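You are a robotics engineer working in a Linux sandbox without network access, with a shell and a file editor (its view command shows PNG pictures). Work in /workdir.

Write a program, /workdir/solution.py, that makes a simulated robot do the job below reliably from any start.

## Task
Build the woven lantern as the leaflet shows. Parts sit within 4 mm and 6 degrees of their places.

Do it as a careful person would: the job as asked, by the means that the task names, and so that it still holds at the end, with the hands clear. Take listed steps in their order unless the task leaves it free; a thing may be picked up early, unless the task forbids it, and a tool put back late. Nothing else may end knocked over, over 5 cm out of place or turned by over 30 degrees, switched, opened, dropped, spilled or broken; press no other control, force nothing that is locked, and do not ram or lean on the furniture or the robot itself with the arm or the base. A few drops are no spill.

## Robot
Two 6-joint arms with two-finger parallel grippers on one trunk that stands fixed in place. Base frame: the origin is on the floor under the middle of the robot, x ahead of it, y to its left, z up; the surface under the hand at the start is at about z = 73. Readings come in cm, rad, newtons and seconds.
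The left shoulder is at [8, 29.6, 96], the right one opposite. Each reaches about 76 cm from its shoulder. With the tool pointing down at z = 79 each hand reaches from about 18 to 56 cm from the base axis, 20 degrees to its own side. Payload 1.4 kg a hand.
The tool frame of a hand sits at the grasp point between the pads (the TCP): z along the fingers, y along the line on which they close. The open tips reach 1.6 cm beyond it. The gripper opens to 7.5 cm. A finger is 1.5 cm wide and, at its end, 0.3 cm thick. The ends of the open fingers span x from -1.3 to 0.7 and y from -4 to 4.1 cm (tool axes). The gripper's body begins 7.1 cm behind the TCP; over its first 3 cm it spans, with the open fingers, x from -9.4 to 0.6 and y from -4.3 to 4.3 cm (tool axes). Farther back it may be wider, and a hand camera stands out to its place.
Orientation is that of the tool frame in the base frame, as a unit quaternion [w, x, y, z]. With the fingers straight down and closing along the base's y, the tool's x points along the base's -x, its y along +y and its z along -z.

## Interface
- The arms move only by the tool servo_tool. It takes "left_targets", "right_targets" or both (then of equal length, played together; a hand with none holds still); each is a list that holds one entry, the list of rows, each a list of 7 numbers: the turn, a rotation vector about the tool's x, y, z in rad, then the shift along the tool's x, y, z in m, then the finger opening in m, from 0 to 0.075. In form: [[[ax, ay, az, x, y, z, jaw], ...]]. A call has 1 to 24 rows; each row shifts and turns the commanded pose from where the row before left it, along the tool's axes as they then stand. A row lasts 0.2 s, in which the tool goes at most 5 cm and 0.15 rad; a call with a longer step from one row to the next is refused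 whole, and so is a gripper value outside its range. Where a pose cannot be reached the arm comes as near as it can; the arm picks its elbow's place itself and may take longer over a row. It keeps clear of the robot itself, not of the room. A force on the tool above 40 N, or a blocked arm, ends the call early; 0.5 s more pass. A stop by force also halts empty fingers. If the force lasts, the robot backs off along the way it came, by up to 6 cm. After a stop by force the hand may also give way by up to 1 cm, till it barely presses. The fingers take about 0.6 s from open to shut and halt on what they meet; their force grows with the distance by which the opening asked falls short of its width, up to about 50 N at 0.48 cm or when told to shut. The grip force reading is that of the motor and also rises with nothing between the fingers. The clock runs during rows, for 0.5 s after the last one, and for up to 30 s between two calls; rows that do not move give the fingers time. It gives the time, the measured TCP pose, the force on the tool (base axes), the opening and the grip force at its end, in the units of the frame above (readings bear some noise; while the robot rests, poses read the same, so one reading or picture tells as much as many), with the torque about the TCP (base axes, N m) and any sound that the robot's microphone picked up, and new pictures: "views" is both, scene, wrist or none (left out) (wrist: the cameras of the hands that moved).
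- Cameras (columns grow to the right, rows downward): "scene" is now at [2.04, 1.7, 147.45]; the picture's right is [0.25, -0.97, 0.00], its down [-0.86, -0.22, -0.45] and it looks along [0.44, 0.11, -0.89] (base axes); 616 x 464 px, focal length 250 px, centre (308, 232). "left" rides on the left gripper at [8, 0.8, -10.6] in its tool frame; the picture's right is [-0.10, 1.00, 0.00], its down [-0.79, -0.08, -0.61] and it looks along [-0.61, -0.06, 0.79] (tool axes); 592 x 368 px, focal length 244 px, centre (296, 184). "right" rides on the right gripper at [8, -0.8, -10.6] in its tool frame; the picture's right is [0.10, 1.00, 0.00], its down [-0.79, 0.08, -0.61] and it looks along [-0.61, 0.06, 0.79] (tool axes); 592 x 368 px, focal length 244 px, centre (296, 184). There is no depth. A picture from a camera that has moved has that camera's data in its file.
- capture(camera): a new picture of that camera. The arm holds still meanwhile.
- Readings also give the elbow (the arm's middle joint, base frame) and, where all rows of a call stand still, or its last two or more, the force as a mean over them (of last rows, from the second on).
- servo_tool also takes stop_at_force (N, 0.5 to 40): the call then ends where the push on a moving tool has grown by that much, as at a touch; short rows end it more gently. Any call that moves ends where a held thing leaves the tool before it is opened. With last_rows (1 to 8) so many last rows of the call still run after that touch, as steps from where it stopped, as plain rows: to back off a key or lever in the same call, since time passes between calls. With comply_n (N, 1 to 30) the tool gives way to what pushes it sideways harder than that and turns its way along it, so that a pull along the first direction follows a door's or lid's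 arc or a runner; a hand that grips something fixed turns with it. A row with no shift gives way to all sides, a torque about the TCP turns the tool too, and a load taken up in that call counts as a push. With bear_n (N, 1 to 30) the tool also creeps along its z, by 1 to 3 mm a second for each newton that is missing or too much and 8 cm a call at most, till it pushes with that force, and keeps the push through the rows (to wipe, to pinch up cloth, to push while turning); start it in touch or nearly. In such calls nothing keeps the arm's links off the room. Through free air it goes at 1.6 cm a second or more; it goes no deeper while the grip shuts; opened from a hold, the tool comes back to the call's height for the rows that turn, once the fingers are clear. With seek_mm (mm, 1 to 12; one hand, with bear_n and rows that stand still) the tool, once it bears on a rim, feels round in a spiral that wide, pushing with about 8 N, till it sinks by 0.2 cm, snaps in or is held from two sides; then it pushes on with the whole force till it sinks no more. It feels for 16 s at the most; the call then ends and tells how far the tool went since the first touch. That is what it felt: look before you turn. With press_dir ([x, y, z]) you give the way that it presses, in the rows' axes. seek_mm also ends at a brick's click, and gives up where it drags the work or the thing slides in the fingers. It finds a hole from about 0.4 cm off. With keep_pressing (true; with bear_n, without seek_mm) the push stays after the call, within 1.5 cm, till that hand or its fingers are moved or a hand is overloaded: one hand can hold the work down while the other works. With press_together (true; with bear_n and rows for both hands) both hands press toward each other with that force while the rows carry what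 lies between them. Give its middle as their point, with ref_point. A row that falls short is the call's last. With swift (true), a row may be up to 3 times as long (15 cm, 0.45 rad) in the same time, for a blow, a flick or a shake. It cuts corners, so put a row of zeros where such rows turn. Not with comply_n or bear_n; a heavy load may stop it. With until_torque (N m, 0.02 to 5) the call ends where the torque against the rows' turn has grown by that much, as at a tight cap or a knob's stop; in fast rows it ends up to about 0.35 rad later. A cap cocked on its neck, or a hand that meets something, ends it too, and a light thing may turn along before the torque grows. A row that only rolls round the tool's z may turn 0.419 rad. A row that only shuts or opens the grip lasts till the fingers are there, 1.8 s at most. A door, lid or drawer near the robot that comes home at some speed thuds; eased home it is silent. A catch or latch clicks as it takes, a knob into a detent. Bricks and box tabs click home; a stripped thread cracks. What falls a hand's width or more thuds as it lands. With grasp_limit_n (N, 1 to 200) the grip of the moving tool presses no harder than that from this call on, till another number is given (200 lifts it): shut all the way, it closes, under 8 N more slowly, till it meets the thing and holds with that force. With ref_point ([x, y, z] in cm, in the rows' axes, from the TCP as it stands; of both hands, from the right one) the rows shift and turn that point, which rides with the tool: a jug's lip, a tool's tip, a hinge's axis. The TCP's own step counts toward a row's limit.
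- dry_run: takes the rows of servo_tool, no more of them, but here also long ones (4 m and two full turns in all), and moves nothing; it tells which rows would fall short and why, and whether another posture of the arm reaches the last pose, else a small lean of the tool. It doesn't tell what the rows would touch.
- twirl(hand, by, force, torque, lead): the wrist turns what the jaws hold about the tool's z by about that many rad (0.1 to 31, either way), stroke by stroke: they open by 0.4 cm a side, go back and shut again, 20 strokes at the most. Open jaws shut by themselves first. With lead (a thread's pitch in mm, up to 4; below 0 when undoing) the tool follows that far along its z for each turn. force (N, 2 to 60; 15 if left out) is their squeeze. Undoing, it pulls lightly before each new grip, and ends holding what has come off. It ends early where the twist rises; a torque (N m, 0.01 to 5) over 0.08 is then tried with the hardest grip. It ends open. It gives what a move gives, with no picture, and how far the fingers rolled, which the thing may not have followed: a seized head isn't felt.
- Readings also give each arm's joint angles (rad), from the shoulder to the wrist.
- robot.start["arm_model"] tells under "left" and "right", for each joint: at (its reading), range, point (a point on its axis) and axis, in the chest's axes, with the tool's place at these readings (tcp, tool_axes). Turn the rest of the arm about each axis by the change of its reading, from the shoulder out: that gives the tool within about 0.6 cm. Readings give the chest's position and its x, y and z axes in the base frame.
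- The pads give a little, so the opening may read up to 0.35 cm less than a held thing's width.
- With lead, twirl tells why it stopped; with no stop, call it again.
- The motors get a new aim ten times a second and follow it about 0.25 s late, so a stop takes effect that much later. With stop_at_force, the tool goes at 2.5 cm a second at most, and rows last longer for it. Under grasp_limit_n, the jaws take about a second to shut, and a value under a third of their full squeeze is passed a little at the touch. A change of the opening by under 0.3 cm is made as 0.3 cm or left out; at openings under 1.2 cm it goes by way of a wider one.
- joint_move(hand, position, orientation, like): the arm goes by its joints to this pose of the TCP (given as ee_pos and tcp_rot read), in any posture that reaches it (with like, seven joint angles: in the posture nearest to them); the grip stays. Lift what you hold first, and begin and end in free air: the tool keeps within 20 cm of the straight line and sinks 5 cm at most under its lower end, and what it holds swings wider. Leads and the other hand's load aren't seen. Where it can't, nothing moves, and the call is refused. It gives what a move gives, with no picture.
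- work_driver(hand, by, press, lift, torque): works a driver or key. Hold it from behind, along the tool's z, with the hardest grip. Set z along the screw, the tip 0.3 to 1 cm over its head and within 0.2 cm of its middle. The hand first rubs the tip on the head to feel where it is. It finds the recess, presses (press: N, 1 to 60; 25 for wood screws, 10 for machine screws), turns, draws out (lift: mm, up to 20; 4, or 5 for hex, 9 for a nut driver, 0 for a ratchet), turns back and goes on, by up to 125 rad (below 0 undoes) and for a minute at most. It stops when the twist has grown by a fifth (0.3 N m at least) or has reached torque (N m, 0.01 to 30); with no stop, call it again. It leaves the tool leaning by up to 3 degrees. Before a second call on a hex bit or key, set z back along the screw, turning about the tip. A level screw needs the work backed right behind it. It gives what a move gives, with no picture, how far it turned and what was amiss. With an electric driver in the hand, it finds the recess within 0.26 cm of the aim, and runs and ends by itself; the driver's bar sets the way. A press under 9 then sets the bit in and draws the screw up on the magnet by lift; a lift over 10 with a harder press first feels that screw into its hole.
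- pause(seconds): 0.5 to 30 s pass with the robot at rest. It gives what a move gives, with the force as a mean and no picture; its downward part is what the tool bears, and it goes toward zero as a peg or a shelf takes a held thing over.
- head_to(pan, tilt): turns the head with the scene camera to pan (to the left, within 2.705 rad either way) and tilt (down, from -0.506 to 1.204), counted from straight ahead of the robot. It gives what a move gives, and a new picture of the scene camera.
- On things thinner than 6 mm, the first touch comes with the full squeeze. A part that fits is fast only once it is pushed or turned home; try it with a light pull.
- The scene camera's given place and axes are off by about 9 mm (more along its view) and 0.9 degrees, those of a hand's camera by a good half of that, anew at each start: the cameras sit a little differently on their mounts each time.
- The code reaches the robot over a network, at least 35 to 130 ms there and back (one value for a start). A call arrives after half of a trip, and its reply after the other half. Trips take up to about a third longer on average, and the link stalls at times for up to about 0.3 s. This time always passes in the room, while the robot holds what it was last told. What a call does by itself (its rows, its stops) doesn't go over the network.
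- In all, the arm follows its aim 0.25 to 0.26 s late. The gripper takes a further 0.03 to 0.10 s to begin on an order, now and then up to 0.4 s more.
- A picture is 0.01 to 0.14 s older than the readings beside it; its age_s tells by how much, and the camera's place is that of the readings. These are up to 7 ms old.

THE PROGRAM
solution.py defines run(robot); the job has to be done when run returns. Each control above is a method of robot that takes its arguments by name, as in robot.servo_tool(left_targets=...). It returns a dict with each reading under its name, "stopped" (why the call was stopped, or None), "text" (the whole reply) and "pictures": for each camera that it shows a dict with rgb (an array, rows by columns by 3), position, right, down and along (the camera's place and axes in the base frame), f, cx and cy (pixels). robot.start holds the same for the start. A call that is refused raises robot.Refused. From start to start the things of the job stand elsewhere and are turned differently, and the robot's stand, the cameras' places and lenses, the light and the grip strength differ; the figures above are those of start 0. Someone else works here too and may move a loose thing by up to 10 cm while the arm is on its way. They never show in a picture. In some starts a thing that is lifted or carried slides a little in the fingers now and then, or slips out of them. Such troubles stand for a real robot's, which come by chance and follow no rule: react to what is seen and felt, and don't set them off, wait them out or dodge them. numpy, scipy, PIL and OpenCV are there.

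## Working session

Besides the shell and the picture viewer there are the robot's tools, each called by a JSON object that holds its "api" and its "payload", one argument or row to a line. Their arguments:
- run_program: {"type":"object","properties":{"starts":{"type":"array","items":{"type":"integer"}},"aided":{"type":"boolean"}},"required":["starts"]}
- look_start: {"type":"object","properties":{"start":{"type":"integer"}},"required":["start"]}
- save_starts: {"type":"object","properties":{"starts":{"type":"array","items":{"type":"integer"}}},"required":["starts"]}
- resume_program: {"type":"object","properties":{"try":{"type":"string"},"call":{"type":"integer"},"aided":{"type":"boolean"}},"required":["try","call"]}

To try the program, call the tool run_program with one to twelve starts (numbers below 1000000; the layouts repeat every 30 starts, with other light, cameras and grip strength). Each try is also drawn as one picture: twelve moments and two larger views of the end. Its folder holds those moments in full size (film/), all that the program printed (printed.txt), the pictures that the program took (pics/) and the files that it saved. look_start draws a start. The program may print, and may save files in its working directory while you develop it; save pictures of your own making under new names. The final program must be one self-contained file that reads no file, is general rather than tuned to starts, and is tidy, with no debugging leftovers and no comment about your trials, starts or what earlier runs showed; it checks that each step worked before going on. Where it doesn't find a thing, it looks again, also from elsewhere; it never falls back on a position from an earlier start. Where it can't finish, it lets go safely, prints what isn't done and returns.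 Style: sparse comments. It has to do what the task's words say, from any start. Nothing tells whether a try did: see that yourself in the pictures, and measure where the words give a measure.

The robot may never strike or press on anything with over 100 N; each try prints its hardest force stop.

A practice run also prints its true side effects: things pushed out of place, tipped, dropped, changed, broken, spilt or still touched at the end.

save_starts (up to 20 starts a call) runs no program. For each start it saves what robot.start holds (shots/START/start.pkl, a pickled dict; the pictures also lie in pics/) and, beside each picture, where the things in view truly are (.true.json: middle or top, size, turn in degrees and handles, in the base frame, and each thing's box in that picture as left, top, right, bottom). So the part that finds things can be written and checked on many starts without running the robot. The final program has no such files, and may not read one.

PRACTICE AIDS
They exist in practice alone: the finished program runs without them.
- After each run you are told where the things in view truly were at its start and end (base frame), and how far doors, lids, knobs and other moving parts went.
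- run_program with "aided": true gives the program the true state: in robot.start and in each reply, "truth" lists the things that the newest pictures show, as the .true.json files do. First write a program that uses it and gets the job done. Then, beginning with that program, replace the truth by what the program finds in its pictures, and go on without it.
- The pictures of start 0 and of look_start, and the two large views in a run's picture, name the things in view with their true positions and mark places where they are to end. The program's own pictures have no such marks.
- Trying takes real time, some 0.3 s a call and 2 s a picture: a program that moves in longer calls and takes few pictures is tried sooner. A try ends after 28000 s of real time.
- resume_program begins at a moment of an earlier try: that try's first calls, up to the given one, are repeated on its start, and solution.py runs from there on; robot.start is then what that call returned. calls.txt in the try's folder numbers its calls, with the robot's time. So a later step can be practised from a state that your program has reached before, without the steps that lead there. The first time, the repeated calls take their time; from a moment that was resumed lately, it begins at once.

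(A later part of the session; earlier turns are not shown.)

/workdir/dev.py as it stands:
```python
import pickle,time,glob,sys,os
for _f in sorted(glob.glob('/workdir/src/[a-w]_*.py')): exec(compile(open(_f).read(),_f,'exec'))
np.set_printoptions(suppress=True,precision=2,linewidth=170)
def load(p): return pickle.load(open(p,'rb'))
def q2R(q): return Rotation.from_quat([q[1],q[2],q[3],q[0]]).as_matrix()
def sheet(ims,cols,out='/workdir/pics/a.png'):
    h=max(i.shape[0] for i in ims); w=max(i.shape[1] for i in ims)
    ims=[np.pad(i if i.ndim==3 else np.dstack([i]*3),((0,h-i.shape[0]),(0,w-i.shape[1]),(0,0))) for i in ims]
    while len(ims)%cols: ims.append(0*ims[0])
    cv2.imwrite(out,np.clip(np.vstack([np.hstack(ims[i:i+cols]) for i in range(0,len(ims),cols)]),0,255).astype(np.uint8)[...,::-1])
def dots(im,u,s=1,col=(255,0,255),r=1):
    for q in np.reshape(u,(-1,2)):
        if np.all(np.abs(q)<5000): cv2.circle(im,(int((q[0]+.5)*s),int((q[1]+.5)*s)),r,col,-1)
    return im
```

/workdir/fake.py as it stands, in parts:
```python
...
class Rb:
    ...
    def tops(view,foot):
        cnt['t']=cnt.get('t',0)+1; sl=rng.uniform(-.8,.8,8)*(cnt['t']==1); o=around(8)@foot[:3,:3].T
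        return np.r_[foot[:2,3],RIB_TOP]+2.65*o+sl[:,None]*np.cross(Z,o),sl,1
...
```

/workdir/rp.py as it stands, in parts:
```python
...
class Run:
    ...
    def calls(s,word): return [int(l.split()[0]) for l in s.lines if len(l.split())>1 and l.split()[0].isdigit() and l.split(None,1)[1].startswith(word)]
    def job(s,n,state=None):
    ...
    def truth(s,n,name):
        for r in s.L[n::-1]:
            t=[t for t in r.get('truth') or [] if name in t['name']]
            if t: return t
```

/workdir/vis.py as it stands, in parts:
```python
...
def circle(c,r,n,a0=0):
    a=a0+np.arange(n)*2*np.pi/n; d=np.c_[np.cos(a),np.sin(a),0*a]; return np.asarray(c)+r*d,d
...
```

```bash
cd /workdir; F='^[0-9]+ (sight|   in|   top|   at|   stack|rack|survey|STEP|offer|locate|zero|held|anchor|off|pick)'; grep -vE "$F" runs/029_start50/out.txt | cut -c1-170; echo; grep -vE "$F" runs/029_start59/out.txt | cut -c1-200
```

```text
9 bearings [42.51 17.74 75.  ] [43.22 -3.09 76.45] [ 0.11 -1.06  0.  ] ['crown', 'wide openwork band', 'narrow openwork band', 'black band', 'red band', 'striped band', '
16 set down left candle [36. 56. 73.]
28 ring [ 0.    0.    0.   -0.02  0.07 -0.03] 0.97
40 candle [-0.04  0.01  0.13] 0.81
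45 over 7 7.03 [ 0.04 -0.01 -0.  ] 1.0 [ 5.39 -0.04 16.42] [-0.65  0.01 -0.64] 0.98
65 stands 7 1.5525377852309887
71 over 0 0.81 [ 0.15  0.17 -0.  ] 1.0 [ 5.43  0.01 16.5 ] [-0.57  0.01 -0.58] 0.97
88 stands 0 1.9939393705955406
93 over 6 0.84 [ 0.01 -0.05 -0.  ] 1.0 [ 5.33 -0.04 16.51] [-0.68  0.   -0.56] 0.95
102 over 6 0.86 [ 0.19  0.08 -0.  ] 1.0 [ 5.36 -0.02 16.52] [-0.69 -0.   -0.55] 0.97
114 over 6 0.86 [ 0.25  0.01 -0.  ] 1.0 [ 5.35 -0.01 16.54] [-0.69 -0.   -0.53] 0.96
131 stands 6 1.959620213650022
137 over 1 0.65 [ 0.12  0.22 -0.  ] 1.0 [ 5.38  0.03 16.43] [-0.54 -0.03 -0.68] 0.96
154 stands 1 1.9730022556560902
159 over 5 0.62 [ 0.2  -0.14 -0.  ] 1.0 [ 5.52 -0.02 16.32] [-0.59 -0.01 -0.72] 0.88
168 over 5 0.64 [ 0.   -0.15 -0.  ] 1.0 [ 5.57  0.   16.38] [-0.57 -0.   -0.65] 0.9
185 stands 5 1.4711656161218283
190 over 2 0.63 [-0.06  0.05 -0.  ] 1.0 [ 5.18  0.01 16.39] [-0.67  0.04 -0.74] 0.58
208 stands 2 1.782889741315672
214 over 4 0.49 [ 0.09 -0.06 -0.  ] 1.0 [ 5.37 -0.01 16.22] [-0.63  0.01 -0.86] 0.82
229 stands 4 1.326548781441379
238 over 3 0.76 [-0.02  0.21 -0.  ] 1.0 [ 6.69  0.02 15.99] [-0.63  0.   -0.56] 0.69
255 stands 3 1.708816402678664
257 count [0, 1, 2, 3, 4, 5, 6, 7]
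264 slide black band 9.0
278 slide wide openwork band 8.0
285 push wide openwork band [ 0.45 -0.89] 0.15 0.94
299 slide striped band 5.8
313 slide narrow openwork band 3.8
318 push narrow openwork band [ 0.77 -0.64] 0.15 0.87
336 slide red band 1.8
344 leans [-0.59  0.17  0.24 -0.12  0.45  0.22  0.41  0.7 ] 1.18
344 straighten 7 0.58
352 straighten 0 0.58
359 straighten 4 0.61
368 straighten 6 0.5
379 leans [-0.52  0.45  0.26 -0.17  0.39  0.27  0.31  0.34] 1.28
379 straighten 0 0.73
387 straighten 1 0.53
394 straighten 4 0.61
403 straighten 7 0.36
410 straighten 6 0.49
422 leans [-0.98  0.47  0.34 -0.25  0.8   0.34  0.71  0.22] 1.19
422 straighten 0 0.63
430 straighten 4 0.66
438 straighten 6 0.57
445 straighten 1 0.56
454 leans [-0.26  0.44  0.4  -0.37  0.31 -0.27  0.43  0.53] 1.27
454 straighten 7 0.41
465 straighten 1 0.63
473 straighten 6 0.52
481 straighten 2 0.44
490 leans [-0.29 -0.32  0.1  -0.53  0.09 -0.93  0.6   0.18] 1.26
490 straighten 5 0.52
498 straighten 6 0.63
506 straighten 3 0.56
520 slide crown 0.2

9 bearings [44.05 15.99 75.  ] [43.25 -4.23 76.45] [-1.55 -1.61  0.  ] ['candle', 'narrow openwork band', 'wide openwork band', 'crown', 'striped band', 'red band', 'black band']
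15 ring [-0.    0.   -0.   -0.1  -0.16 -0.01] 0.98
29 candle [ 0.   -0.02  0.11] 0.64
35 over 0 7.02 [ 0.15  0.1  -0.  ] 1.0 [ 4.94 -0.   16.59] [-0.48 -0.02 -0.68] 0.93
47 over 0 7.12 [ 0.18 -0.09 -0.  ] 1.0 [ 4.94 -0.03 16.6 ] [-0.48 -0.02 -0.67] 0.93
67 stands 0 1.7493522444413792
72 over 7 0.85 [ 0.19 -0.09 -0.  ] 1.0 [ 4.7  -0.01 16.7 ] [-0.5  -0.02 -0.64] 0.95
89 stands 7 1.9868823417199903
97 over 1 0.76 [ 0.13  0.18 -0.  ] 1.0 [ 4.84 -0.01 16.47] [-0.45 -0.03 -0.84] 0.91
113 stands 1 1.9073403340409327
119 over 6 0.63 [ 0.19 -0.2  -0.  ] 1.0 [ 4.67 -0.01 16.48] [-0.5  -0.01 -0.86] 0.94
138 stands 6 1.99809573317037
144 over 2 0.75 [ 0.05  0.17 -0.  ] 1.0 [ 4.52 -0.02 16.53] [-0.61 -0.02 -0.82] 0.93
162 stands 2 1.9610757967189794
168 over 5 0.54 [ 0.16 -0.24 -0.  ] 1.0 [ 4.04  0.   16.44] [-0.46  0.01 -1.09] 0.91
190 stands 5 1.5460599730592446
199 over 3 0.49 [ 0.14 -0.07 -0.  ] 1.0 [ 3.78 -0.01 16.32] [-0.72  0.02 -1.21] 0.61
216 stands 3 1.768476975976284
224 over 4 0.75 [ 0.16 -0.12  0.  ] 1.0 [ 4.79 -0.07 16.87] [-0.41 -0.02 -0.47] 0.6
238 stands 4 0.9979269752537592
239 count [0, 1, 2, 3, 4, 5, 6, 7]
242 TROUBLE add_ring the black band is not under the hand
248 foot [ 0.   -0.01  0.    0.07 -0.02 -0.18] 0.5580357142857143
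249 count [0, 1, 2, 3, 4, 5, 6, 7]
255 slide black band 9.8
  # 261 servo_tool None ['heard: thud']
270 slide wide openwork band 7.8
285 slide striped band 5.8
294 push striped band [ 0.7  -0.72] 0.15 0.97
302 push striped band [-0.52  0.86] 0.15 0.87
310 push striped band [ 0.64 -0.76] 0.15 0.93
320 push striped band [-0.48  0.88] 0.15 0.87
327 push striped band [ 0.33 -0.94] 0.15 0.9
340 slide narrow openwork band 3.6
353 slide red band 2.0
360 push narrow openwork band [ 0.98 -0.22] 0.15 0.78
369 push narrow openwork band [ 0.32 -0.95] 0.15 0.91
378 leans [ 0.68 -0.14 -0.31  0.16  2.6   2.22  1.59  0.2 ] 0.32
378 straighten 4 0.68
386 straighten 5 -0.11
386 straighten 6 0.01
396 straighten 0 0.62
404 straighten 2 0.65
  # 410 servo_tool stopped in row 1 (left hand): the held thing left the tool; the commanded pose is now the measured one ['stopped in row 1 (left hand): the held thing left the tool; the commanded po
411 TROUBLE true_ribs the left arm was held up
417 foot [-0.01 -0.01 -0.28  0.54  0.62 -0.1 ] 0.3392857142857143
420 leans [-0.34 -0.49  0.45 -0.82 -1.81 -0.72 -0.9  -0.55] 0.32
420 straighten 4 0.46
429 straighten 6 0.53
437 straighten 3 0.18
445 straighten 5 0.5
452 straighten 7 0.45
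463 straighten 1 0.64
472 straighten 2 0.52
479 straighten 0 0.57
488 leans [-0.11 -0.23  0.4   0.89 -0.9  -0.58 -0.16 -0.66] 0.47
488 straighten 4 0.56
500 straighten 3 0.57
508 straighten 7 0.55
516 straighten 5 0.46
526 straighten 2 0.58
537 leans [-0.08 -0.19 -0.9  -1.05 -2.3  -0.68  0.34 -0.61] 0.33
537 straighten 4 0.44
546 straighten 3 0.59
556 straighten 2 0.51
565 straighten 5 0.59
575 straighten 7 0.58
585 leans [-0.07 -0.21 -0.29 -0.36 -1.06 -0.41  0.42 -0.43] 0.36
585 straighten 4 0.45
  # 590 servo_tool stopped in row 1 (left hand): the held thing left the tool; the commanded pose is now the measured one ['stopped in row 1 (left hand): the held thing left the tool; the commanded po
591 TROUBLE true_ribs the left arm was held up
597 foot [-0.03 -0.02 -0.3   0.09 -0.08 -0.11] 0.33035714285714285
600 leans [-0.06 -0.12 -0.27 -1.58 -2.12  0.33  0.35 -0.47] 0.36
600 straighten 4 0.54
610 straighten 3 0.33
618 straighten 7 0.48
626 straighten 6 0.44
636 straighten 5 0.39
644 straighten 2 0.52
654 leans [ 0.07  0.04  0.54  0.47 -0.96  0.    0.06  0.04] 0.51
654 straighten 4 0.45
662 straighten 2 0.72
669 straighten 3 0.6
678 leans [ 0.07  0.03 -0.01  0.32 -1.13 -0.17  0.09  0.06] 0.47
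678 straighten 4 0.53
687 leans [ 0.15  0.17  0.13 -0.76 -2.33 -0.3   0.07  0.11] 0.37
687 straighten 4 0.54
697 straighten 3 0.56
706 leans [ 0.1   0.12 -0.73  0.72 -0.63  0.54  0.09  0.12] 0.61
706 straighten 2 0.6
717 straighten 3 0.23
730 straighten 4 0.56
738 straighten 5 0.63
756 set down right crown [30. -1. 73.]
769 slide crown 0.2
780 push wide openwork band [-0.74  0.67] 0.15 0.87
790 push wide openwork band [ 0.99 -0.15] 0.15 0.92
799 push striped band [ 0.54 -0.84] 0.15 0.92
807 push narrow openwork band [-1.   -0.07] 0.15 0.89
815 push narrow openwork band [-0.15  0.99] 0.15 0.91
823 push red band [-0.95 -0.31] 0.15 0.92
832 push crown [0.65 0.76] 0.15 1.05
841 push crown [ 0.34 -0.94] 0.15 1.03
847 TROUBLE add_ring the bands do not stay in the middle
853 foot [-0.02 -0.04  0.02 -0.05  0.09  0.04] 0.3080357142857143
857 push crown [ 0.25 -0.97] 0.15 1.03
```

View /workdir/runs/029_start59/film.png

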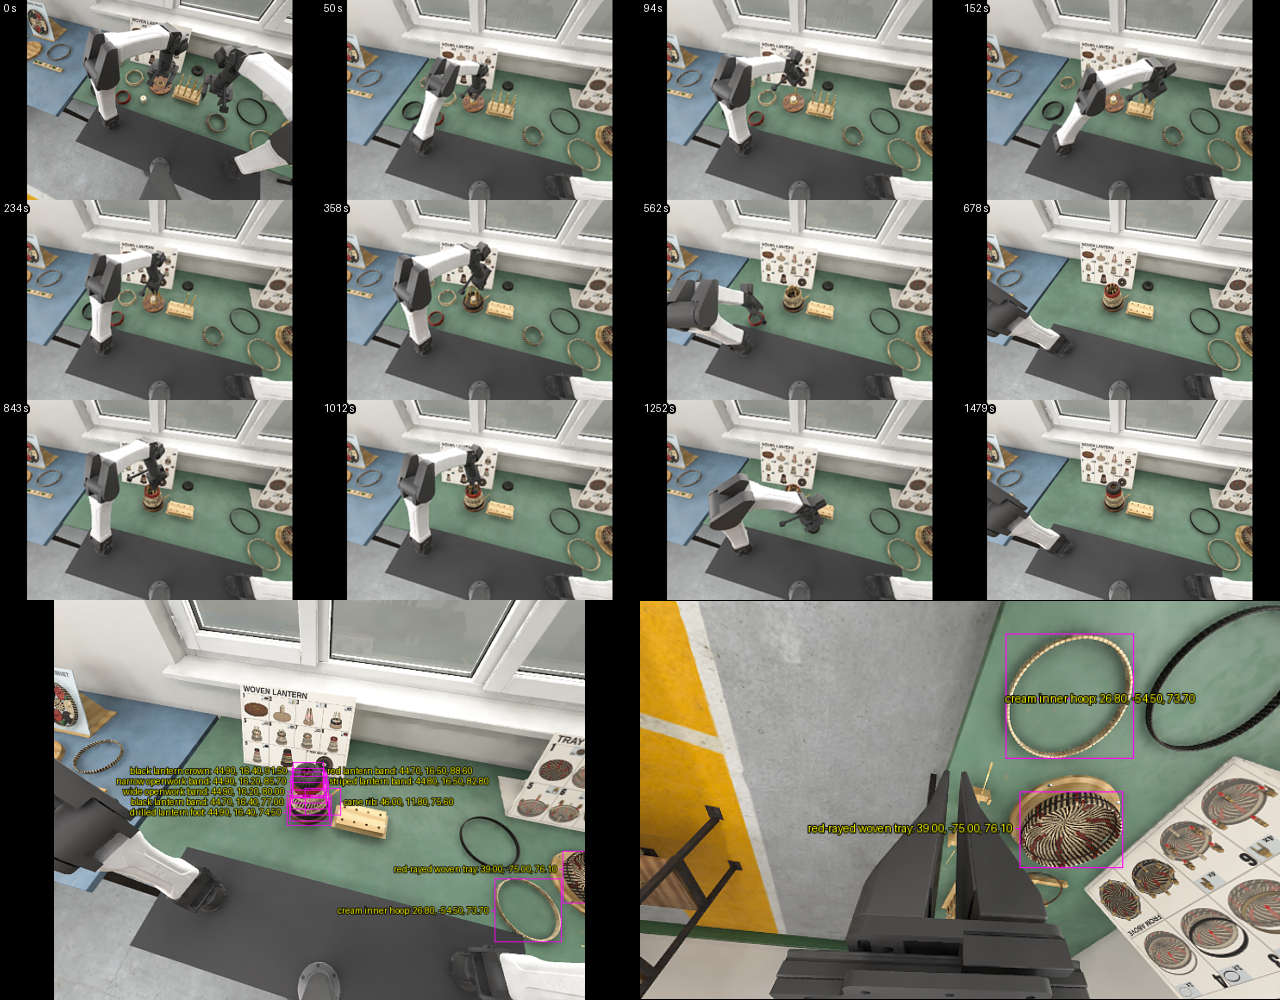

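```bash
cd /workdir; sed -n '/^216 stands/,/^255 slide/p' runs/029_start59/out.txt | cut -c1-170; cat rp.py tr2.py t26.py | head -90
```

```text
216 stands 3 1.768476975976284
216 STEP add_rib
217 rack left 4 [ 1.23 -1.42 18.01] 1.9945630157453793
224 over 4 0.75 [ 0.16 -0.12  0.  ] 1.0 [ 4.79 -0.07 16.87] [-0.41 -0.02 -0.47] 0.6
226    in 0.75 0.82 [-0.1   0.12  0.02] -0.1
227    in 0.4 0.46 [-0.14  0.14  0.02] 0.4
228    in 0.4 0.44 [-0.03  0.05  0.01] -1.6
229    in 0.15 0.25 [ 0.12 -0.05 -0.02] 0.0
230    in -0.1 0.04 [ 0.   -0.01 -0.  ] 1.0
231    in -0.35 -0.23 [-0.07  0.06  0.01] -0.5
232    in -0.6 -0.49 [-0.06 -0.    0.01] -1.8
233    in -0.85 -0.64 [ 0.08 -0.04 -0.01] -0.6
234    in -1.1 -0.7 [ 0.06 -0.1  -0.01] 3.0
235    in -1.35 -0.83 [ 0.17 -0.08 -0.03] 7.1
236    top [ 0.09  0.09 -0.02]
238 stands 4 0.9979269752537592
239 count [0, 1, 2, 3, 4, 5, 6, 7]
239 STEP add_ring black band
241 locate left black band [-0.52  0.53  0.34] 0.8928839048544566
242 pick left black band [-2.81 -1.78 -0.34] 0.03 51.69296960745964 19.683498079413685
242 TROUBLE add_ring the black band is not under the hand
247 survey {'crown': array([66. , -6.8]), 'narrow openwork band': array([52.8, 57.6]), 'wide openwork band': array([43.2, 36. ]), 'black band': array([35.2, 59.6]), 'stri
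248 foot [ 0.   -0.01  0.    0.07 -0.02 -0.18] 0.5580357142857143
249 count [0, 1, 2, 3, 4, 5, 6, 7]
250 locate left black band [-0.65  0.87  0.39] 0.8513054927190145
251 pick left black band [ 0.01  0.03 -0.14] 0.58 46.881058383653766 19.683498079413685
254 held black band 0.52 [-0.02 -0.02  0.01  0.04 -0.06 -0.4 ] 0.85
255 held black band 0.52 [ 0.    0.   -0.    0.01  0.01 -0.03] 0.83
255 slide black band 9.8
from dev import *
class Stub:
    class Refused(Exception): pass
class Run:
    def __init__(s,name):
        s.L=load('/workdir/runs/%s/log.pkl'%name); s.S=load('/workdir/runs/%s/states.pkl'%name); s.name=name
        s.lines=open('/workdir/runs/%s/out.txt'%name).read().split('\n')
    def calls(s,word): return [int(l.split()[0]) for l in s.lines if len(l.split())>1 and l.split()[0].isdigit() and l.split(None,1)[1].startswith(word)]
    def job(s,n,state=None):
        r=Stub(); r.start=s.L[0]; J=Job(r); J.note=lambda *a: print('   ',*a)
        k=max(k for k in s.S if k<=n) if state is None else state
        d=pickle.loads(s.S[k])
        for h in J.hands:
            e=d.pop(h.side); h.arm.__dict__.update(e.pop('arm')); h.__dict__.update(e); h.take(s.L[n])
        J.__dict__.update(d)
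        if isinstance(J.holes,set): J.holes={h:0 for h in J.holes}
        if k: J.furnish()
        return J
    def truth(s,n,name):
        for r in s.L[n::-1]:
            t=[t for t in r.get('truth') or [] if name in t['name']]
            if t: return t
from rp import *
R=Run(sys.argv[1]); last={}
for i,r in enumerate(R.L):
    T=r.get('truth') or []
    for t in T:
        if 'foot' in t['name']: foot=np.array(t['centre']); yaw=np.radians(t['yaw'])
    out=[]
    for t in T:
        d=np.array(t['centre'])-foot
        if 'rib' in t['name'] and 4<np.hypot(*d[:2])<5.5 and abs(d[2]-8)<0.3:
            a=heading(d)-yaw; k=int(np.round(a/(np.pi/4)))%8; o=level(yaw+k*np.pi/4)
            e=np.round([d@o-4.84,d@np.cross(Z,o)],2)
            if k not in last or np.abs(e-last[k]).max()>0.02: out.append('%d:%s'%(k,e)); last[k]=e
    if out: print(i,foot[:2],' '.join(out),[l[:40] for l in R.lines if l.startswith('%d '%i)][:1])
from rp import *
def truth_leans(R,n,J):
    out=np.full((8,2),np.nan); f=R.truth(n,'foot')[0]; foot=np.array(f['centre'])
    for r in R.L[:n+1]:
        for t in r.get('truth') or []:
            d=np.array(t['centre'])-foot
            if 'rib' in t['name'] and 4<np.hypot(*d[:2])<5.5 and abs(d[2]-8)<0.3:
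                k=int(np.round((heading(d)-heading(J.foot[:3,0]))/(np.pi/4)))%8; o=J.foot[:3,:3]@around(8)[k]; out[k]=d@o-4.84,d@np.cross(Z,o)
    return out
if __name__=='__main__':
  R=Run('024_start5')
  for n in R.calls('anchor')[:-1]:
    J=R.job(n,max(k for k in R.S if k<n)); views=[R.job(m).left.view(NO_BALLS) for m in (n-1,n)]
    placed=[s for s in STACK if R.truth(n,s.split()[0]+(' lantern band' if s=='black band' else ' lantern crown' if 0 else ''))and 0]
    foot,q=anchor(views,J.foot,[SHAPES[s].solid(J.seat(s)) for s in STACK[:5]]); J.foot=foot
    leans=np.mgrid[0.02:0.061:0.01, -0.08:0.081:0.004].reshape(2, -1).T
    tops = [np.array([apply(J.planted(hole, *lean), RIB_LEN * Z) for lean in leans]) for hole in range(8)]
    print(n,'truth',truth_leans(R,n,J)[:,1])
    for hid in ((0.3,0.88) if n<290 else (0.88,)):
        picks, fits = find_rib_tops(views, [J.planted(hole, 0.04, 0)[:3, 3] for hole in range(8)], tops,hid)
        print('   ',hid,7.55*leans[picks,1],np.array(fits))
```

```bash
cd /workdir && sed -n '/^344 leans/,/^422 leans/p' runs/029_start50/out.txt | cut -c1-170
```

```text
344 leans [-0.59  0.17  0.24 -0.12  0.45  0.22  0.41  0.7 ] 1.18
344 straighten 7 0.58
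348    top [-0.22 -0.62  0.15] 0.66 0.7 [ 0.  -0.9  0.7]
349    top [-0.06 -0.18  0.13] 0.18 0.7 [ 1.3 -0.1  3.7]
350    top [-0.01 -0.05  0.13] 0.05 0.7 [ 1.  -0.4  1.4]
352 straighten 0 0.58
355    top [-0.22  0.51  0.08] 0.55 0.74 [ 0.3 -0.4  2.6]
356    top [-0.17  0.19  0.02] 0.24 0.74 [ 1.2 -0.7  3.6]
357    top [-0.06 -0.04  0.07] -0.02 0.74 [ 0.2 -0.9  2.9]
359 straighten 4 0.61
364    top [-0.21  0.48 -0.12] 0.52 0.68 [-0.5 -0.3  0.8]
365    top [-0.02  0.17 -0.  ] 0.17 0.67 [2.  0.2 3.3]
366    top [0.02 0.09 0.04] 0.07 0.67 [ 1.6 -0.6  0.5]
368 straighten 6 0.5
372    top [-0.44 -0.12 -0.08] 0.45 0.72 [-0.9 -0.1  0.6]
373    top [-0.22 -0.1  -0.08] 0.24 0.72 [ 1.2 -0.1  1.7]
374    top [-0.1  -0.04 -0.06] 0.11 0.72 [1.2 1.1 1.6]
375    top [ 0.04 -0.04 -0.03] -0.02 0.72 [ 0.9 -0.8  2.2]
379 leans [-0.52  0.45  0.26 -0.17  0.39  0.27  0.31  0.34] 1.28
379 straighten 0 0.73
383    top [-0.22  0.36  0.2 ] 0.42 0.68 [-0.8 -0.4  0.4]
384    top [-0.14  0.16  0.2 ] 0.2 0.68 [-1.9  1.   1.4]
385    top [-0.07  0.02  0.17] 0.05 0.68 [ 2.3 -0.9  0.4]
387 straighten 1 0.53
391    top [ 0.21 -0.1   0.01] 0.23 0.67 [-0.1  0.8 -0.5]
392    top [0.09 0.01 0.04] 0.07 0.67 [-1.4  0.2  0. ]
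394 straighten 4 0.61
400    top [-0.05  0.34 -0.01] 0.33 0.72 [0.3 0.3 0.7]
401    top [0.04 0.08 0.  ] 0.06 0.72 [ 1.1 -0.7  0.6]
403 straighten 7 0.36
406    top [-0.2  -0.34  0.1 ] 0.39 0.67 [ 0.3 -0.3  0.6]
407    top [-0.1  -0.08  0.06] 0.11 0.67 [1.1 0.5 1.5]
408    top [0.01 0.04 0.1 ] -0.05 0.67 [ 0.7 -0.4  4. ]
410 straighten 6 0.49
416    top [-0.36 -0.08 -0.11] 0.37 0.68 [-0.4  0.9  1. ]
417    top [-0.14 -0.04 -0.06] 0.14 0.68 [1.8 0.6 1.2]
418    top [-0.04  0.   -0.05] 0.04 0.68 [ 1.7 -0.1  1.7]
422 leans [-0.98  0.47  0.34 -0.25  0.8   0.34  0.71  0.22] 1.19
```

```bash
cd /workdir && python3 tr2.py 029_start50 | cut -c1-200 | head -90
```

```text
59 [42.2 17.7] 5:[-0.05 -0.03] ['59    in -1.19 -1.24 [-0.01  0.01 -0.  ]']
64 [42.2 17.7] 5:[-0.23 -0.11] []
82 [42.2 17.7] 6:[ 0.01 -0.02] ['82    in -1.5 -1.36 [-0.01 -0.11 -0.01] ']
87 [42.2 17.7] 6:[-0.22 -0.03] []
125 [42.2 17.7] 4:[-0.05  0.11] ['125    in -1.39 -1.29 [ 0.    0.01 -0.  ']
130 [42.2 17.7] 5:[-0.2   0.34] 4:[-0.27  0.1 ] []
147 [42.2 17.7] 6:[-0.31  0.  ] ['147    in -1.13 -0.96 [-0.07 -0.   -0.01']
148 [42.2 17.7] 4:[-0.23  0.19] ['148    in -1.38 -1.34 [-0.17 -0.02 -0.01']
149 [42.2 17.7] 7:[-0.05 -0.03] ['149    in -1.63 -1.53 [-0.11 -0.02 -0.01']
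151 [42.2 17.7] 6:[-0.27  0.1 ] 4:[-0.31  0.  ] ['151    top [ 0.   -0.17 -0.03]']
152 [42.2 17.7] 7:[-0.01 -0.12] 4:[-0.29 -0.22] ['152    top [-0.04 -0.03 -0.01]']
153 [42.2 17.7] 6:[-0.24 -0.35] 7:[-0.23 -0.11] []
180 [42.2 17.7] 3:[-0.18  0.02] ['180    in -1.3 -1.35 [-0.01 -0.03  0.  ]']
181 [42.2 17.7] 3:[-0.09  0.06] ['181    in -1.55 -1.51 [ 0.04 -0.01 -0.  ']
184 [42.2 17.7] 4:[-0.33  0.23] 3:[-0.31  0.08] []
185 [42.2 17.7] 3:[-0.36 -0.05] ['185 stands 5 1.4711656161218283']
203 [42.2 17.7] 0:[-0.12 -0.07] ['203    in -1.51 -1.53 [ 0.04  0.   -0.  ']
204 [42.2 17.7] 0:[-0.09  0.02] ['204    in -1.76 -1.74 [0.02 0.09 0.01] 6']
206 [42.2 17.7] 0:[-0.18  0.06] ['206    top [-0.03 -0.01  0.  ]']
207 [42.2 17.7] 0:[-0.31  0.  ] []
222 [42.2 17.7] 0:[-0.27  0.1 ] ['222    in -0.84 -0.8 [-0.01  0.01  0.  ]']
224 [42.2 17.7] 3:[-0.27 -0.02] 2:[-0.27  0.1 ] ['224    in -1.34 -1.25 [-0.11  0.01  0.02']
225 [42.2 17.7] 3:[-0.31  0.08] 2:[-0.18  0.06] ['225    in -1.59 -1.57 [-0.02  0.05 -0.  ']
228 [42.2 17.7] 2:[-0.27  0.1 ] []
250 [42.2 17.7] 1:[-0.14 -0.07] ['250    in -1.66 -1.59 [-0.13  0.01  0.02']
253 [42.2 17.7] 0:[-0.31  0.  ] 1:[-0.23 -0.11] ['253    top [ 0.02 -0.08 -0.01]']
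255 [42.2 17.7] 7:[-0.27 -0.02] ['255 stands 3 1.708816402678664']
269 [42.2 17.7] 7:[-0.18  0.02] []
340 [42.2 17.7] 2:[-0.36  0.13] []
341 [42.2 17.7] 2:[-0.33  0.23] []
348 [42.2 17.7] 5:[-0.11  0.38] 6:[-0.29 -0.22] ['348    top [-0.22 -0.62  0.15] 0.66 0.7 ']
349 [42.2 17.7] 5:[-0.13  0.15] ['349    top [-0.06 -0.18  0.13] 0.18 0.7 ']
351 [42.2 17.7] 5:[-0.22  0.12] []
352 [42.2 17.7] 5:[-0.26  0.21] ['352 straighten 0 0.58']
355 [42.2 17.7] 5:[-0.22  0.12] 6:[-0.18 -0.48] 7:[-0.22  0.12] 0:[-0.27  0.1 ] ['355    top [-0.22  0.51  0.08] 0.55 0.74']
356 [42.2 17.7] 6:[-0.11 -0.29] ['356    top [-0.17  0.19  0.02] 0.24 0.74']
357 [42.2 17.7] 6:[-0.16 -0.16] ['357    top [-0.06 -0.04  0.07] -0.02 0.7']
358 [42.2 17.7] 6:[-0.29 -0.22] []
364 [42.2 17.7] 2:[-0.29  0.32] ['364    top [-0.21  0.48 -0.12] 0.52 0.68']
365 [42.2 17.7] 2:[-0.23  0.19] ['365    top [-0.02  0.17 -0.  ] 0.17 0.67']
367 [42.2 17.7] 2:[-0.36  0.13] []
372 [42.2 17.7] 4:[-0.16  0.37] ['372    top [-0.44 -0.12 -0.08] 0.45 0.72']
373 [42.2 17.7] 4:[-0.2   0.28] ['373    top [-0.22 -0.1  -0.08] 0.24 0.72']
374 [42.2 17.7] 4:[-0.23  0.19] ['374    top [-0.1  -0.04 -0.06] 0.11 0.72']
376 [42.2 17.7] 3:[-0.35  0.17] []
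383 [42.2 17.7] 5:[-0.26  0.21] 6:[-0.31 -0.54] 4:[-0.33  0.23] ['383    top [-0.22  0.36  0.2 ] 0.42 0.68']
384 [42.2 17.7] 6:[-0.27 -0.44] ['384    top [-0.14  0.16  0.2 ] 0.2 0.68 ']
385 [42.2 17.7] 6:[-0.24 -0.35] ['385    top [-0.07  0.02  0.17] 0.05 0.68']
386 [42.2 17.7] 7:[-0.26  0.21] []
391 [42.2 17.7] 7:[-0.13  0.15] ['391    top [ 0.21 -0.1   0.01] 0.23 0.67']
392 [42.2 17.7] 7:[-0.22  0.12] ['392    top [0.09 0.01 0.04] 0.07 0.67 [-']
400 [42.2 17.7] 2:[-0.29  0.32] ['400    top [-0.05  0.34 -0.01] 0.33 0.72']
401 [42.2 17.7] 2:[-0.2   0.28] ['401    top [0.04 0.08 0.  ] 0.06 0.72 [ ']
402 [42.2 17.7] 2:[-0.29  0.32] []
403 [42.2 17.7] 6:[-0.27 -0.44] ['403 straighten 7 0.36']
406 [42.2 17.7] 5:[-0.07  0.29] 6:[-0.09 -0.52] ['406    top [-0.2  -0.34  0.1 ] 0.39 0.67']
407 [42.2 17.7] 5:[-0.13  0.15] 1:[-0.32 -0.15] ['407    top [-0.1  -0.08  0.06] 0.11 0.67']
408 [42.2 17.7] 6:[-0.27 -0.44] ['408    top [0.01 0.04 0.1 ] -0.05 0.67 [']
409 [42.2 17.7] 5:[-0.22  0.12] []
416 [42.2 17.7] 4:[-0.21  0.5 ] 2:[-0.38  0.36] ['416    top [-0.36 -0.08 -0.11] 0.37 0.68']
417 [42.2 17.7] 4:[-0.25  0.41] ['417    top [-0.14 -0.04 -0.06] 0.14 0.68']
419 [42.2 17.7] 7:[-0.26  0.21] 4:[-0.29  0.32] []
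426 [42.2 17.7] 6:[-0.09 -0.52] 4:[-0.25  0.41] ['426    top [-0.44  0.9   0.07] 0.99 0.7 ']
427 [42.2 17.7] 6:[-0.07 -0.2 ] 1:[-0.28 -0.24] ['427    top [-0.16  0.25  0.1 ] 0.29 0.7 ']
428 [42.2 17.7] 6:[-0.12 -0.07] ['428    top [-0.09  0.05  0.06] 0.08 0.7 ']
429 [42.2 17.7] 6:[-0.22 -0.03] []
430 [42.2 17.7] 6:[-0.25 -0.13] ['430 straighten 4 0.66']
434 [42.2 17.7] 5:[-0.26  0.21] 2:[-0.34  0.45] ['434    top [-0.31  0.87 -0.02] 0.93 0.68']
435 [42.2 17.7] 2:[-0.23  0.19] ['435    top [-0.11  0.33  0.06] 0.35 0.68']
436 [42.2 17.7] 2:[-0.27  0.1 ] ['436    top [0.05 0.06 0.04] 0.04 0.68 [ ']
437 [42.2 17.7] 2:[-0.36  0.13] []
441 [42.2 17.7] 7:[-0.3  0.3] 4:[-0.21  0.5 ] ['441    top [-0.72 -0.28  0.13] 0.77 0.74']
442 [42.2 17.7] 4:[-0.29  0.32] ['442    top [-0.28 -0.04  0.17] 0.27 0.74']
443 [42.2 17.7] 4:[-0.33  0.23] ['443    top [-0.01 -0.05  0.23] 0.03 0.74']
444 [42.2 17.7] 3:[-0.32 -0.15] []
449 [42.2 17.7] 7:[-0.2   0.34] 0:[-0.36  0.13] ['449    top [ 0.39 -0.18  0.09] 0.43 0.67']
450 [42.2 17.7] 7:[-0.16  0.25] ['450    top [ 0.23 -0.06  0.13] 0.23 0.67']
451 [42.2 17.7] 7:[-0.22  0.12] ['451    top [0.03 0.01 0.12] 0.03 0.67 [-']
452 [42.2 17.7] 5:[-0.3  0.3] []
461 [42.2 17.7] 5:[-0.07  0.29] 7:[-0.26  0.21] ['461    top [-0.13 -0.38  0.06] 0.4 0.7 [']
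462 [42.2 17.7] 5:[-0.13  0.15] ['462    top [-0.06 -0.14  0.05] 0.15 0.7 ']
463 [42.2 17.7] 5:[-0.09  0.06] 4:[-0.23  0.19] ['463    top [-0.    0.02 -0.02] -0.02 0.7']
464 [42.2 17.7] 5:[-0.31  0.08] 4:[-0.27  0.1 ] []
469 [42.2 17.7] 7:[-0.22  0.12] ['469    top [ 0.08 -0.13  0.07] 0.13 0.67']
471 [42.2 17.7] 7:[-0.18  0.02] ['471    top [-0.07 -0.08  0.08] -0.03 0.6']
472 [42.2 17.7] 7:[-0.27 -0.02] []
475 [42.2 17.7] 4:[-0.34  0.45] []
476 [42.2 17.7] 4:[-0.12  0.47] ['476    top [-0.49 -0.24  0.15] 0.54 0.7 ']
477 [42.2 17.7] 4:[-0.25  0.41] ['477    top [-0.23 -0.15  0.17] 0.27 0.7 ']
478 [42.2 17.7] 4:[-0.2   0.28] ['478    top [-0.05 -0.11  0.16] 0.09 0.7 ']
```

```bash
cd /workdir && cat > t36.py <<'EOF'
from rp import *
R=Run('029_start59')
for n in (224,234,235,236,237,238,239,241,248,249,255,262):
    T=R.L[n].get('truth') or []
    print(n,[(t['centre'],t.get('tilt')) for t in T if 'rib' in t['name'] and abs(t['centre'][2]-82.5)>0.05],[t['centre'] for t in T if 'foot' in t['name']],[t['centre'] for t in T if 'black lantern band' in t['name']])
ims=[R.L[n]['pictures']['left']['rgb'] for n in (224,238,239,242,248,249)]
sheet(ims,2)
EOF
python3 t36.py
```

```text
224 [([40.4, 17.3, 85.6], 7)] [[44.3, 16.9, 74.5]] [[27.6, 56.5, 74.5]]
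234 [([40.2, 17.1, 84.0], 14)] [[44.3, 16.9, 74.5]] [[27.6, 56.5, 74.5]]
235 [([40.3, 17.0, 84.0], 15)] [[44.3, 16.9, 74.5]] [[27.6, 56.5, 74.5]]
236 [([40.3, 17.0, 84.0], 15)] [[44.3, 16.9, 74.5]] [[27.6, 56.5, 74.5]]
237 [([45.1, 12.4, 75.6], 90)] [[44.3, 16.9, 74.5]] [[27.6, 56.5, 74.5]]
238 [([45.1, 12.4, 75.6], 90)] [[44.3, 16.9, 74.5]] [[27.6, 56.5, 74.5]]
239 [([45.1, 12.4, 75.6], 90)] [[44.3, 16.9, 74.5]] [[27.6, 56.5, 74.5]]
241 [([45.1, 12.4, 75.6], 90)] [[44.3, 16.9, 74.5]] [[27.6, 56.5, 74.5]]
248 [([45.1, 12.4, 75.6], 90)] [[44.3, 16.9, 74.5]] [[35.8, 61.0, 74.5]]
249 [([45.1, 12.4, 75.6], 90)] [[44.3, 16.9, 74.5]] [[35.8, 61.0, 74.5]]
255 [([45.1, 12.4, 75.6], 90)] [[44.3, 16.9, 74.5]] [[44.3, 16.9, 94.3]]
262 [([45.2, 12.4, 75.6], 90)] [[44.3, 16.9, 74.5]] [[44.3, 17.0, 77.0]]
```

View /workdir/pics/a.png

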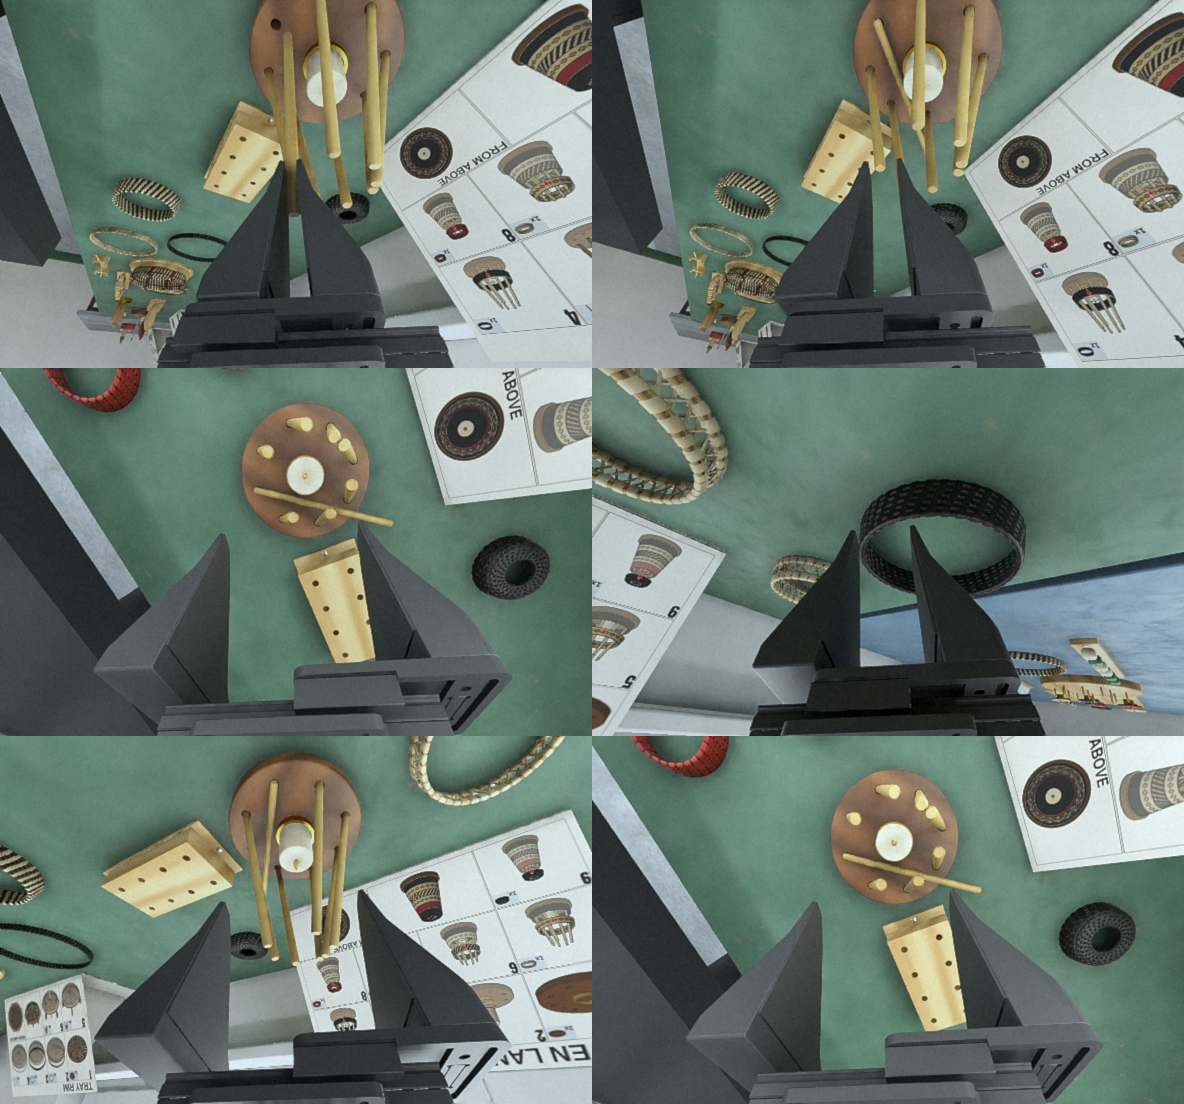

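```bash
cd /workdir && grep -E "^[0-9]+ (rack|zero)" runs/029_start59/out.txt | cut -c1-120; cat > t36.py <<'EOF'
from rp import *
R=Run('029_start59')
for n in range(217,238):
    T=R.L[n].get('truth') or []
    J=R.job(n,216); h=J.left
    t=[t for t in T if 'rib' in t['name'] and abs(t['centre'][2]-82.5)>0.05]
    print(n,h.T[:3,3],np.degrees(np.arccos(-h.T[2,2])).round(1),h.gap,h.force,[(x['centre'],x.get('tilt'),x['yaw']) for x in t])
print(t)
print(R.L[234]['text'][:900])
EOF
python3 t36.py
```

```text
9 zero [ 0.06  0.17  0.12  3.98  3.6  -2.91] [ 1.35 -2.01 -0.27] 0.6759076900313137
30 rack left 3 [-0.08  0.26 18.1 ] 1.670541121933676
68 rack left 2 [-0.09  0.03 18.1 ] 1.6826806649460235
90 rack left 7 [-0.04  0.16 18.1 ] 1.887004126587842
114 rack left 1 [-0.04  0.06 18.1 ] 1.8165689461653667
139 rack left 6 [-0.02  0.03 18.1 ] 1.7788345041279576
163 rack left 0 [ 0.24 -0.44 18.09] 1.9250111015354778
191 rack left 5 [ 0.34 -0.12 18.1 ] 1.9843360368404612
217 rack left 4 [ 1.23 -1.42 18.01] 1.9945630157453793
750 zero [ 0.34  0.33  0.19 -0.5  -0.11 -2.45] [ 0.26 -1.52  0.06] 0.3351697120352695
217 [45.38 -9.73 93.38] 23.0 2.78 [-0.1 -0.4 -0.3] []
218 [ 45.81 -10.11  90.57] 21.4 2.78 [ 2.4 -2.  -0.4] []
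219 [ 45.73 -10.51  90.95] 22.2 2.78 [-3.   2.3 -0.7] []
220 [ 45.41 -10.14  90.37] 20.8 2.78 [ 3.3 -2.1  0.1] []
221 [ 45.58 -10.27  90.67] 21.3 2.78 [ 2.5 -2.4  0.2] []
222 [ 45.61 -10.32  91.01] 21.7 0.68 [-3.   2.1 -0.3] [([45.5, -9.4, 82.8], 1, 90.0)]
223 [44.9  -9.56 94.31] 23.6 0.68 [ 2.9 -2.2  0.3] [([45.2, -9.1, 86.1], 2, 90.0)]
224 [40.37 16.85 93.27] 15.4 0.68 [0.2 0.1 0.4] [([40.4, 17.3, 85.6], 7, 82.0)]
225 [40.69 16.9  93.47] 12.5 0.68 [-1.3  0.4 -0.1] [([40.0, 17.6, 85.9], 12, 82.0)]
226 [40.6  16.83 93.19] 12.4 0.68 [-2.   0.3  0.2] [([39.9, 17.6, 85.6], 13, 82.0)]
227 [40.65 16.7  92.82] 12.3 0.68 [-2.   0.2  0.7] [([39.9, 17.6, 85.3], 13, 82.0)]
228 [40.74 16.6  92.78] 12.3 0.68 [-1.1  0.1 -1.4] [([40.0, 17.5, 85.2], 13, 82.0)]
229 [40.84 16.45 92.57] 12.4 0.68 [ 0.1 -0.7  0. ] [([40.1, 17.3, 85.0], 13, 82.0)]
230 [40.77 16.39 92.37] 12.4 0.68 [0.9 0.  0.9] [([40.1, 17.3, 84.8], 13, 82.0)]
231 [40.81 16.36 92.09] 12.3 0.68 [-2.6 -0.1 -0.1] [([40.1, 17.2, 84.5], 13, 82.0)]
232 [40.88 16.27 91.82] 12.2 0.68 [-1.7  1.  -1.5] [([40.1, 17.2, 84.2], 14, 82.0)]
233 [41.08 16.2  91.63] 12.1 0.68 [-2.7  0.6 -0.2] [([40.2, 17.1, 84.0], 14, 82.0)]
234 [41.09 16.12 91.56] 12.1 0.68 [-1.6 -0.2  3.3] [([40.2, 17.1, 84.0], 14, 81.0)]
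235 [41.29 16.21 91.39] 12.2 0.68 [ 0.2 -0.1  7.2] [([40.3, 17.0, 84.0], 15, 82.0)]
236 [41.25 16.22 91.47] 12.2 0.68 [-0.3 -0.4  6.8] [([40.3, 17.0, 84.0], 15, 82.0)]
237 [41.23 16.23 91.28] 12.3 1.56 [-1.6 -0.1  0.7] [([45.1, 12.4, 75.6], 90, 54.0)]
[{'name': 'cane rib', 'centre': [45.1, 12.4, 75.6], 'size': [0.8, 0.8, 18.1], 'yaw': 54.0, 'tilt': 90, 'foot_top_z': [75.0, 76.1]}]
time: 290.3
left_ee_pos: [41.24, 16.43, 92.08]
left_tcp_rot: [0.084, 0.418, 0.896, -0.123]
left_contact_force: [-1.6, -0.2, 3.3]
left_ft_torque: [0.02, 0.03, 0.0]
left_finger_gap: 0.68
left_finger_force: 52.6
left_joint angles: [0.311, 0.433, 0.0, 1.518, 1.049, 1.306, -0.545]
left_elbow: [18.51, 26.0, 120.0]
right_ee_pos: [10.26, -53.89, 101.1]
right_tcp_rot: [0.017, 0.644, 0.765, -0.017]
right_contact_force: [-1.1, -0.4, -0.8]
right_ft_torque: [0.01, -0.01, -0.01]
right_finger_gap: 7.49
right_finger_force: 0.1
right_joint angles: [-1.393, 0.019, 0.0, 1.676, 1.4, 1.574, 0.007]
right_elbow: [6.41, -32.5, 122.39]
left joints allow a turn about the tool's z of: [1.396, -2.618]
chest position: [0.01, -0.01, 95.99]
chest axes: [[1.0, 0.0, 0.0], [0.0, 1.0, 0.0], [0.0, 0.0, 1.0]]
head pan, tilt: [0.25, 1.002]
```

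```bash
cd /workdir
cat > t37.py <<'EOF'
from rp import *
import glob,os
ims=[]
for name in sorted(os.listdir('runs')):
    if not os.path.exists('runs/%s/states.pkl'%name) or name<'024': continue
    R=Run(name); ov=R.calls('over'); o=[]
    for n in ov:
        l=[x for x in R.lines if x.startswith('%d over'%n)][0]
        i=R.lines.index(l)+1; last=None
        while i<len(R.lines) and R.lines[i].split()[1:2]==['in']: last=R.lines[i]; i+=1
        if last is None: continue
        m=int(last.split()[0]); t=[t for t in R.L[m].get('truth') or [] if 'rib' in t['name'] and 82.6<t['centre'][2]<84.6 and abs(t['centre'][1]-R.truth(m,'foot')[0]['centre'][1])<6]
        o.append('%.2f/%s'%(-float(last.split()[3]),'%.1f'%(83.95-t[0]['centre'][2]) if t else 'in'))
    print(name,' '.join(o))
EOF
python3 t37.py; cat > t36.py <<'EOF'
from rp import *
R=Run('029_start59')
ims=[cv2.resize(R.L[n]['pictures']['left']['rgb'][130:250,250:330],None,fx=4,fy=4,interpolation=cv2.INTER_CUBIC) for n in (144,168,199,224)]
ims=[np.clip(255*(i/255.)**0.6,0,255).astype(np.uint8) for i in ims]
sheet(ims,4)
EOF
python3 t36.py
```

```text
024_start1 
024_start5 1.74/in 1.80/in 1.64/in 1.68/in 1.60/in 1.75/in 1.62/in -0.08/-0.1 1.43/in
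025_start31 1.50/in 1.54/in 1.34/in 1.41/in 1.58/in 1.40/in 1.52/in 1.54/in
025_start53 -0.07/-0.2 1.60/in 1.67/in 1.73/in 1.56/in 1.62/in 1.42/in -0.18/-0.2 1.26/in
026_start39 -0.37/-0.2 1.23/in 1.69/in 1.79/in 1.82/in 1.63/in 1.49/in -0.03/-0.2 -0.02/-0.2 1.65/in 1.60/in
026_start48 -0.51/-0.2 -0.55/-0.2 -0.56/-0.2 -0.45/-0.2 -0.53/-0.2 1.04/in -0.35/-0.2 1.31/in 1.32/in 1.31/in 1.39/in 1.38/in 1.46/in -0.24/-0.1 1.33/in
027_start44 -0.30/-0.2 1.45/in 1.38/in 1.33/in 1.60/in 1.45/in 1.43/in 1.42/in 1.54/in
027_start83 0.08/-0.2 0.02/-0.2 0.07/-0.1 1.61/in 1.64/in -0.21/-0.2 -0.01/-0.2 1.47/in 1.44/in 1.60/in 1.43/in -0.23/-0.2 1.61/in 1.51/in
028_start35 1.53/in -0.00/-0.2 1.68/in
028_start37 0.12/-0.1 1.59/in 1.57/in
029_start50 1.53/in 1.69/in -0.08/-0.2 0.05/-0.1 1.60/in 1.68/in -0.14/-0.2 1.65/in 1.74/in 1.66/in 1.71/in
029_start59 -0.04/-0.2 1.49/in 1.52/in 1.55/in 1.63/in 1.62/in 1.65/in 1.52/in 0.83/-0.0
```

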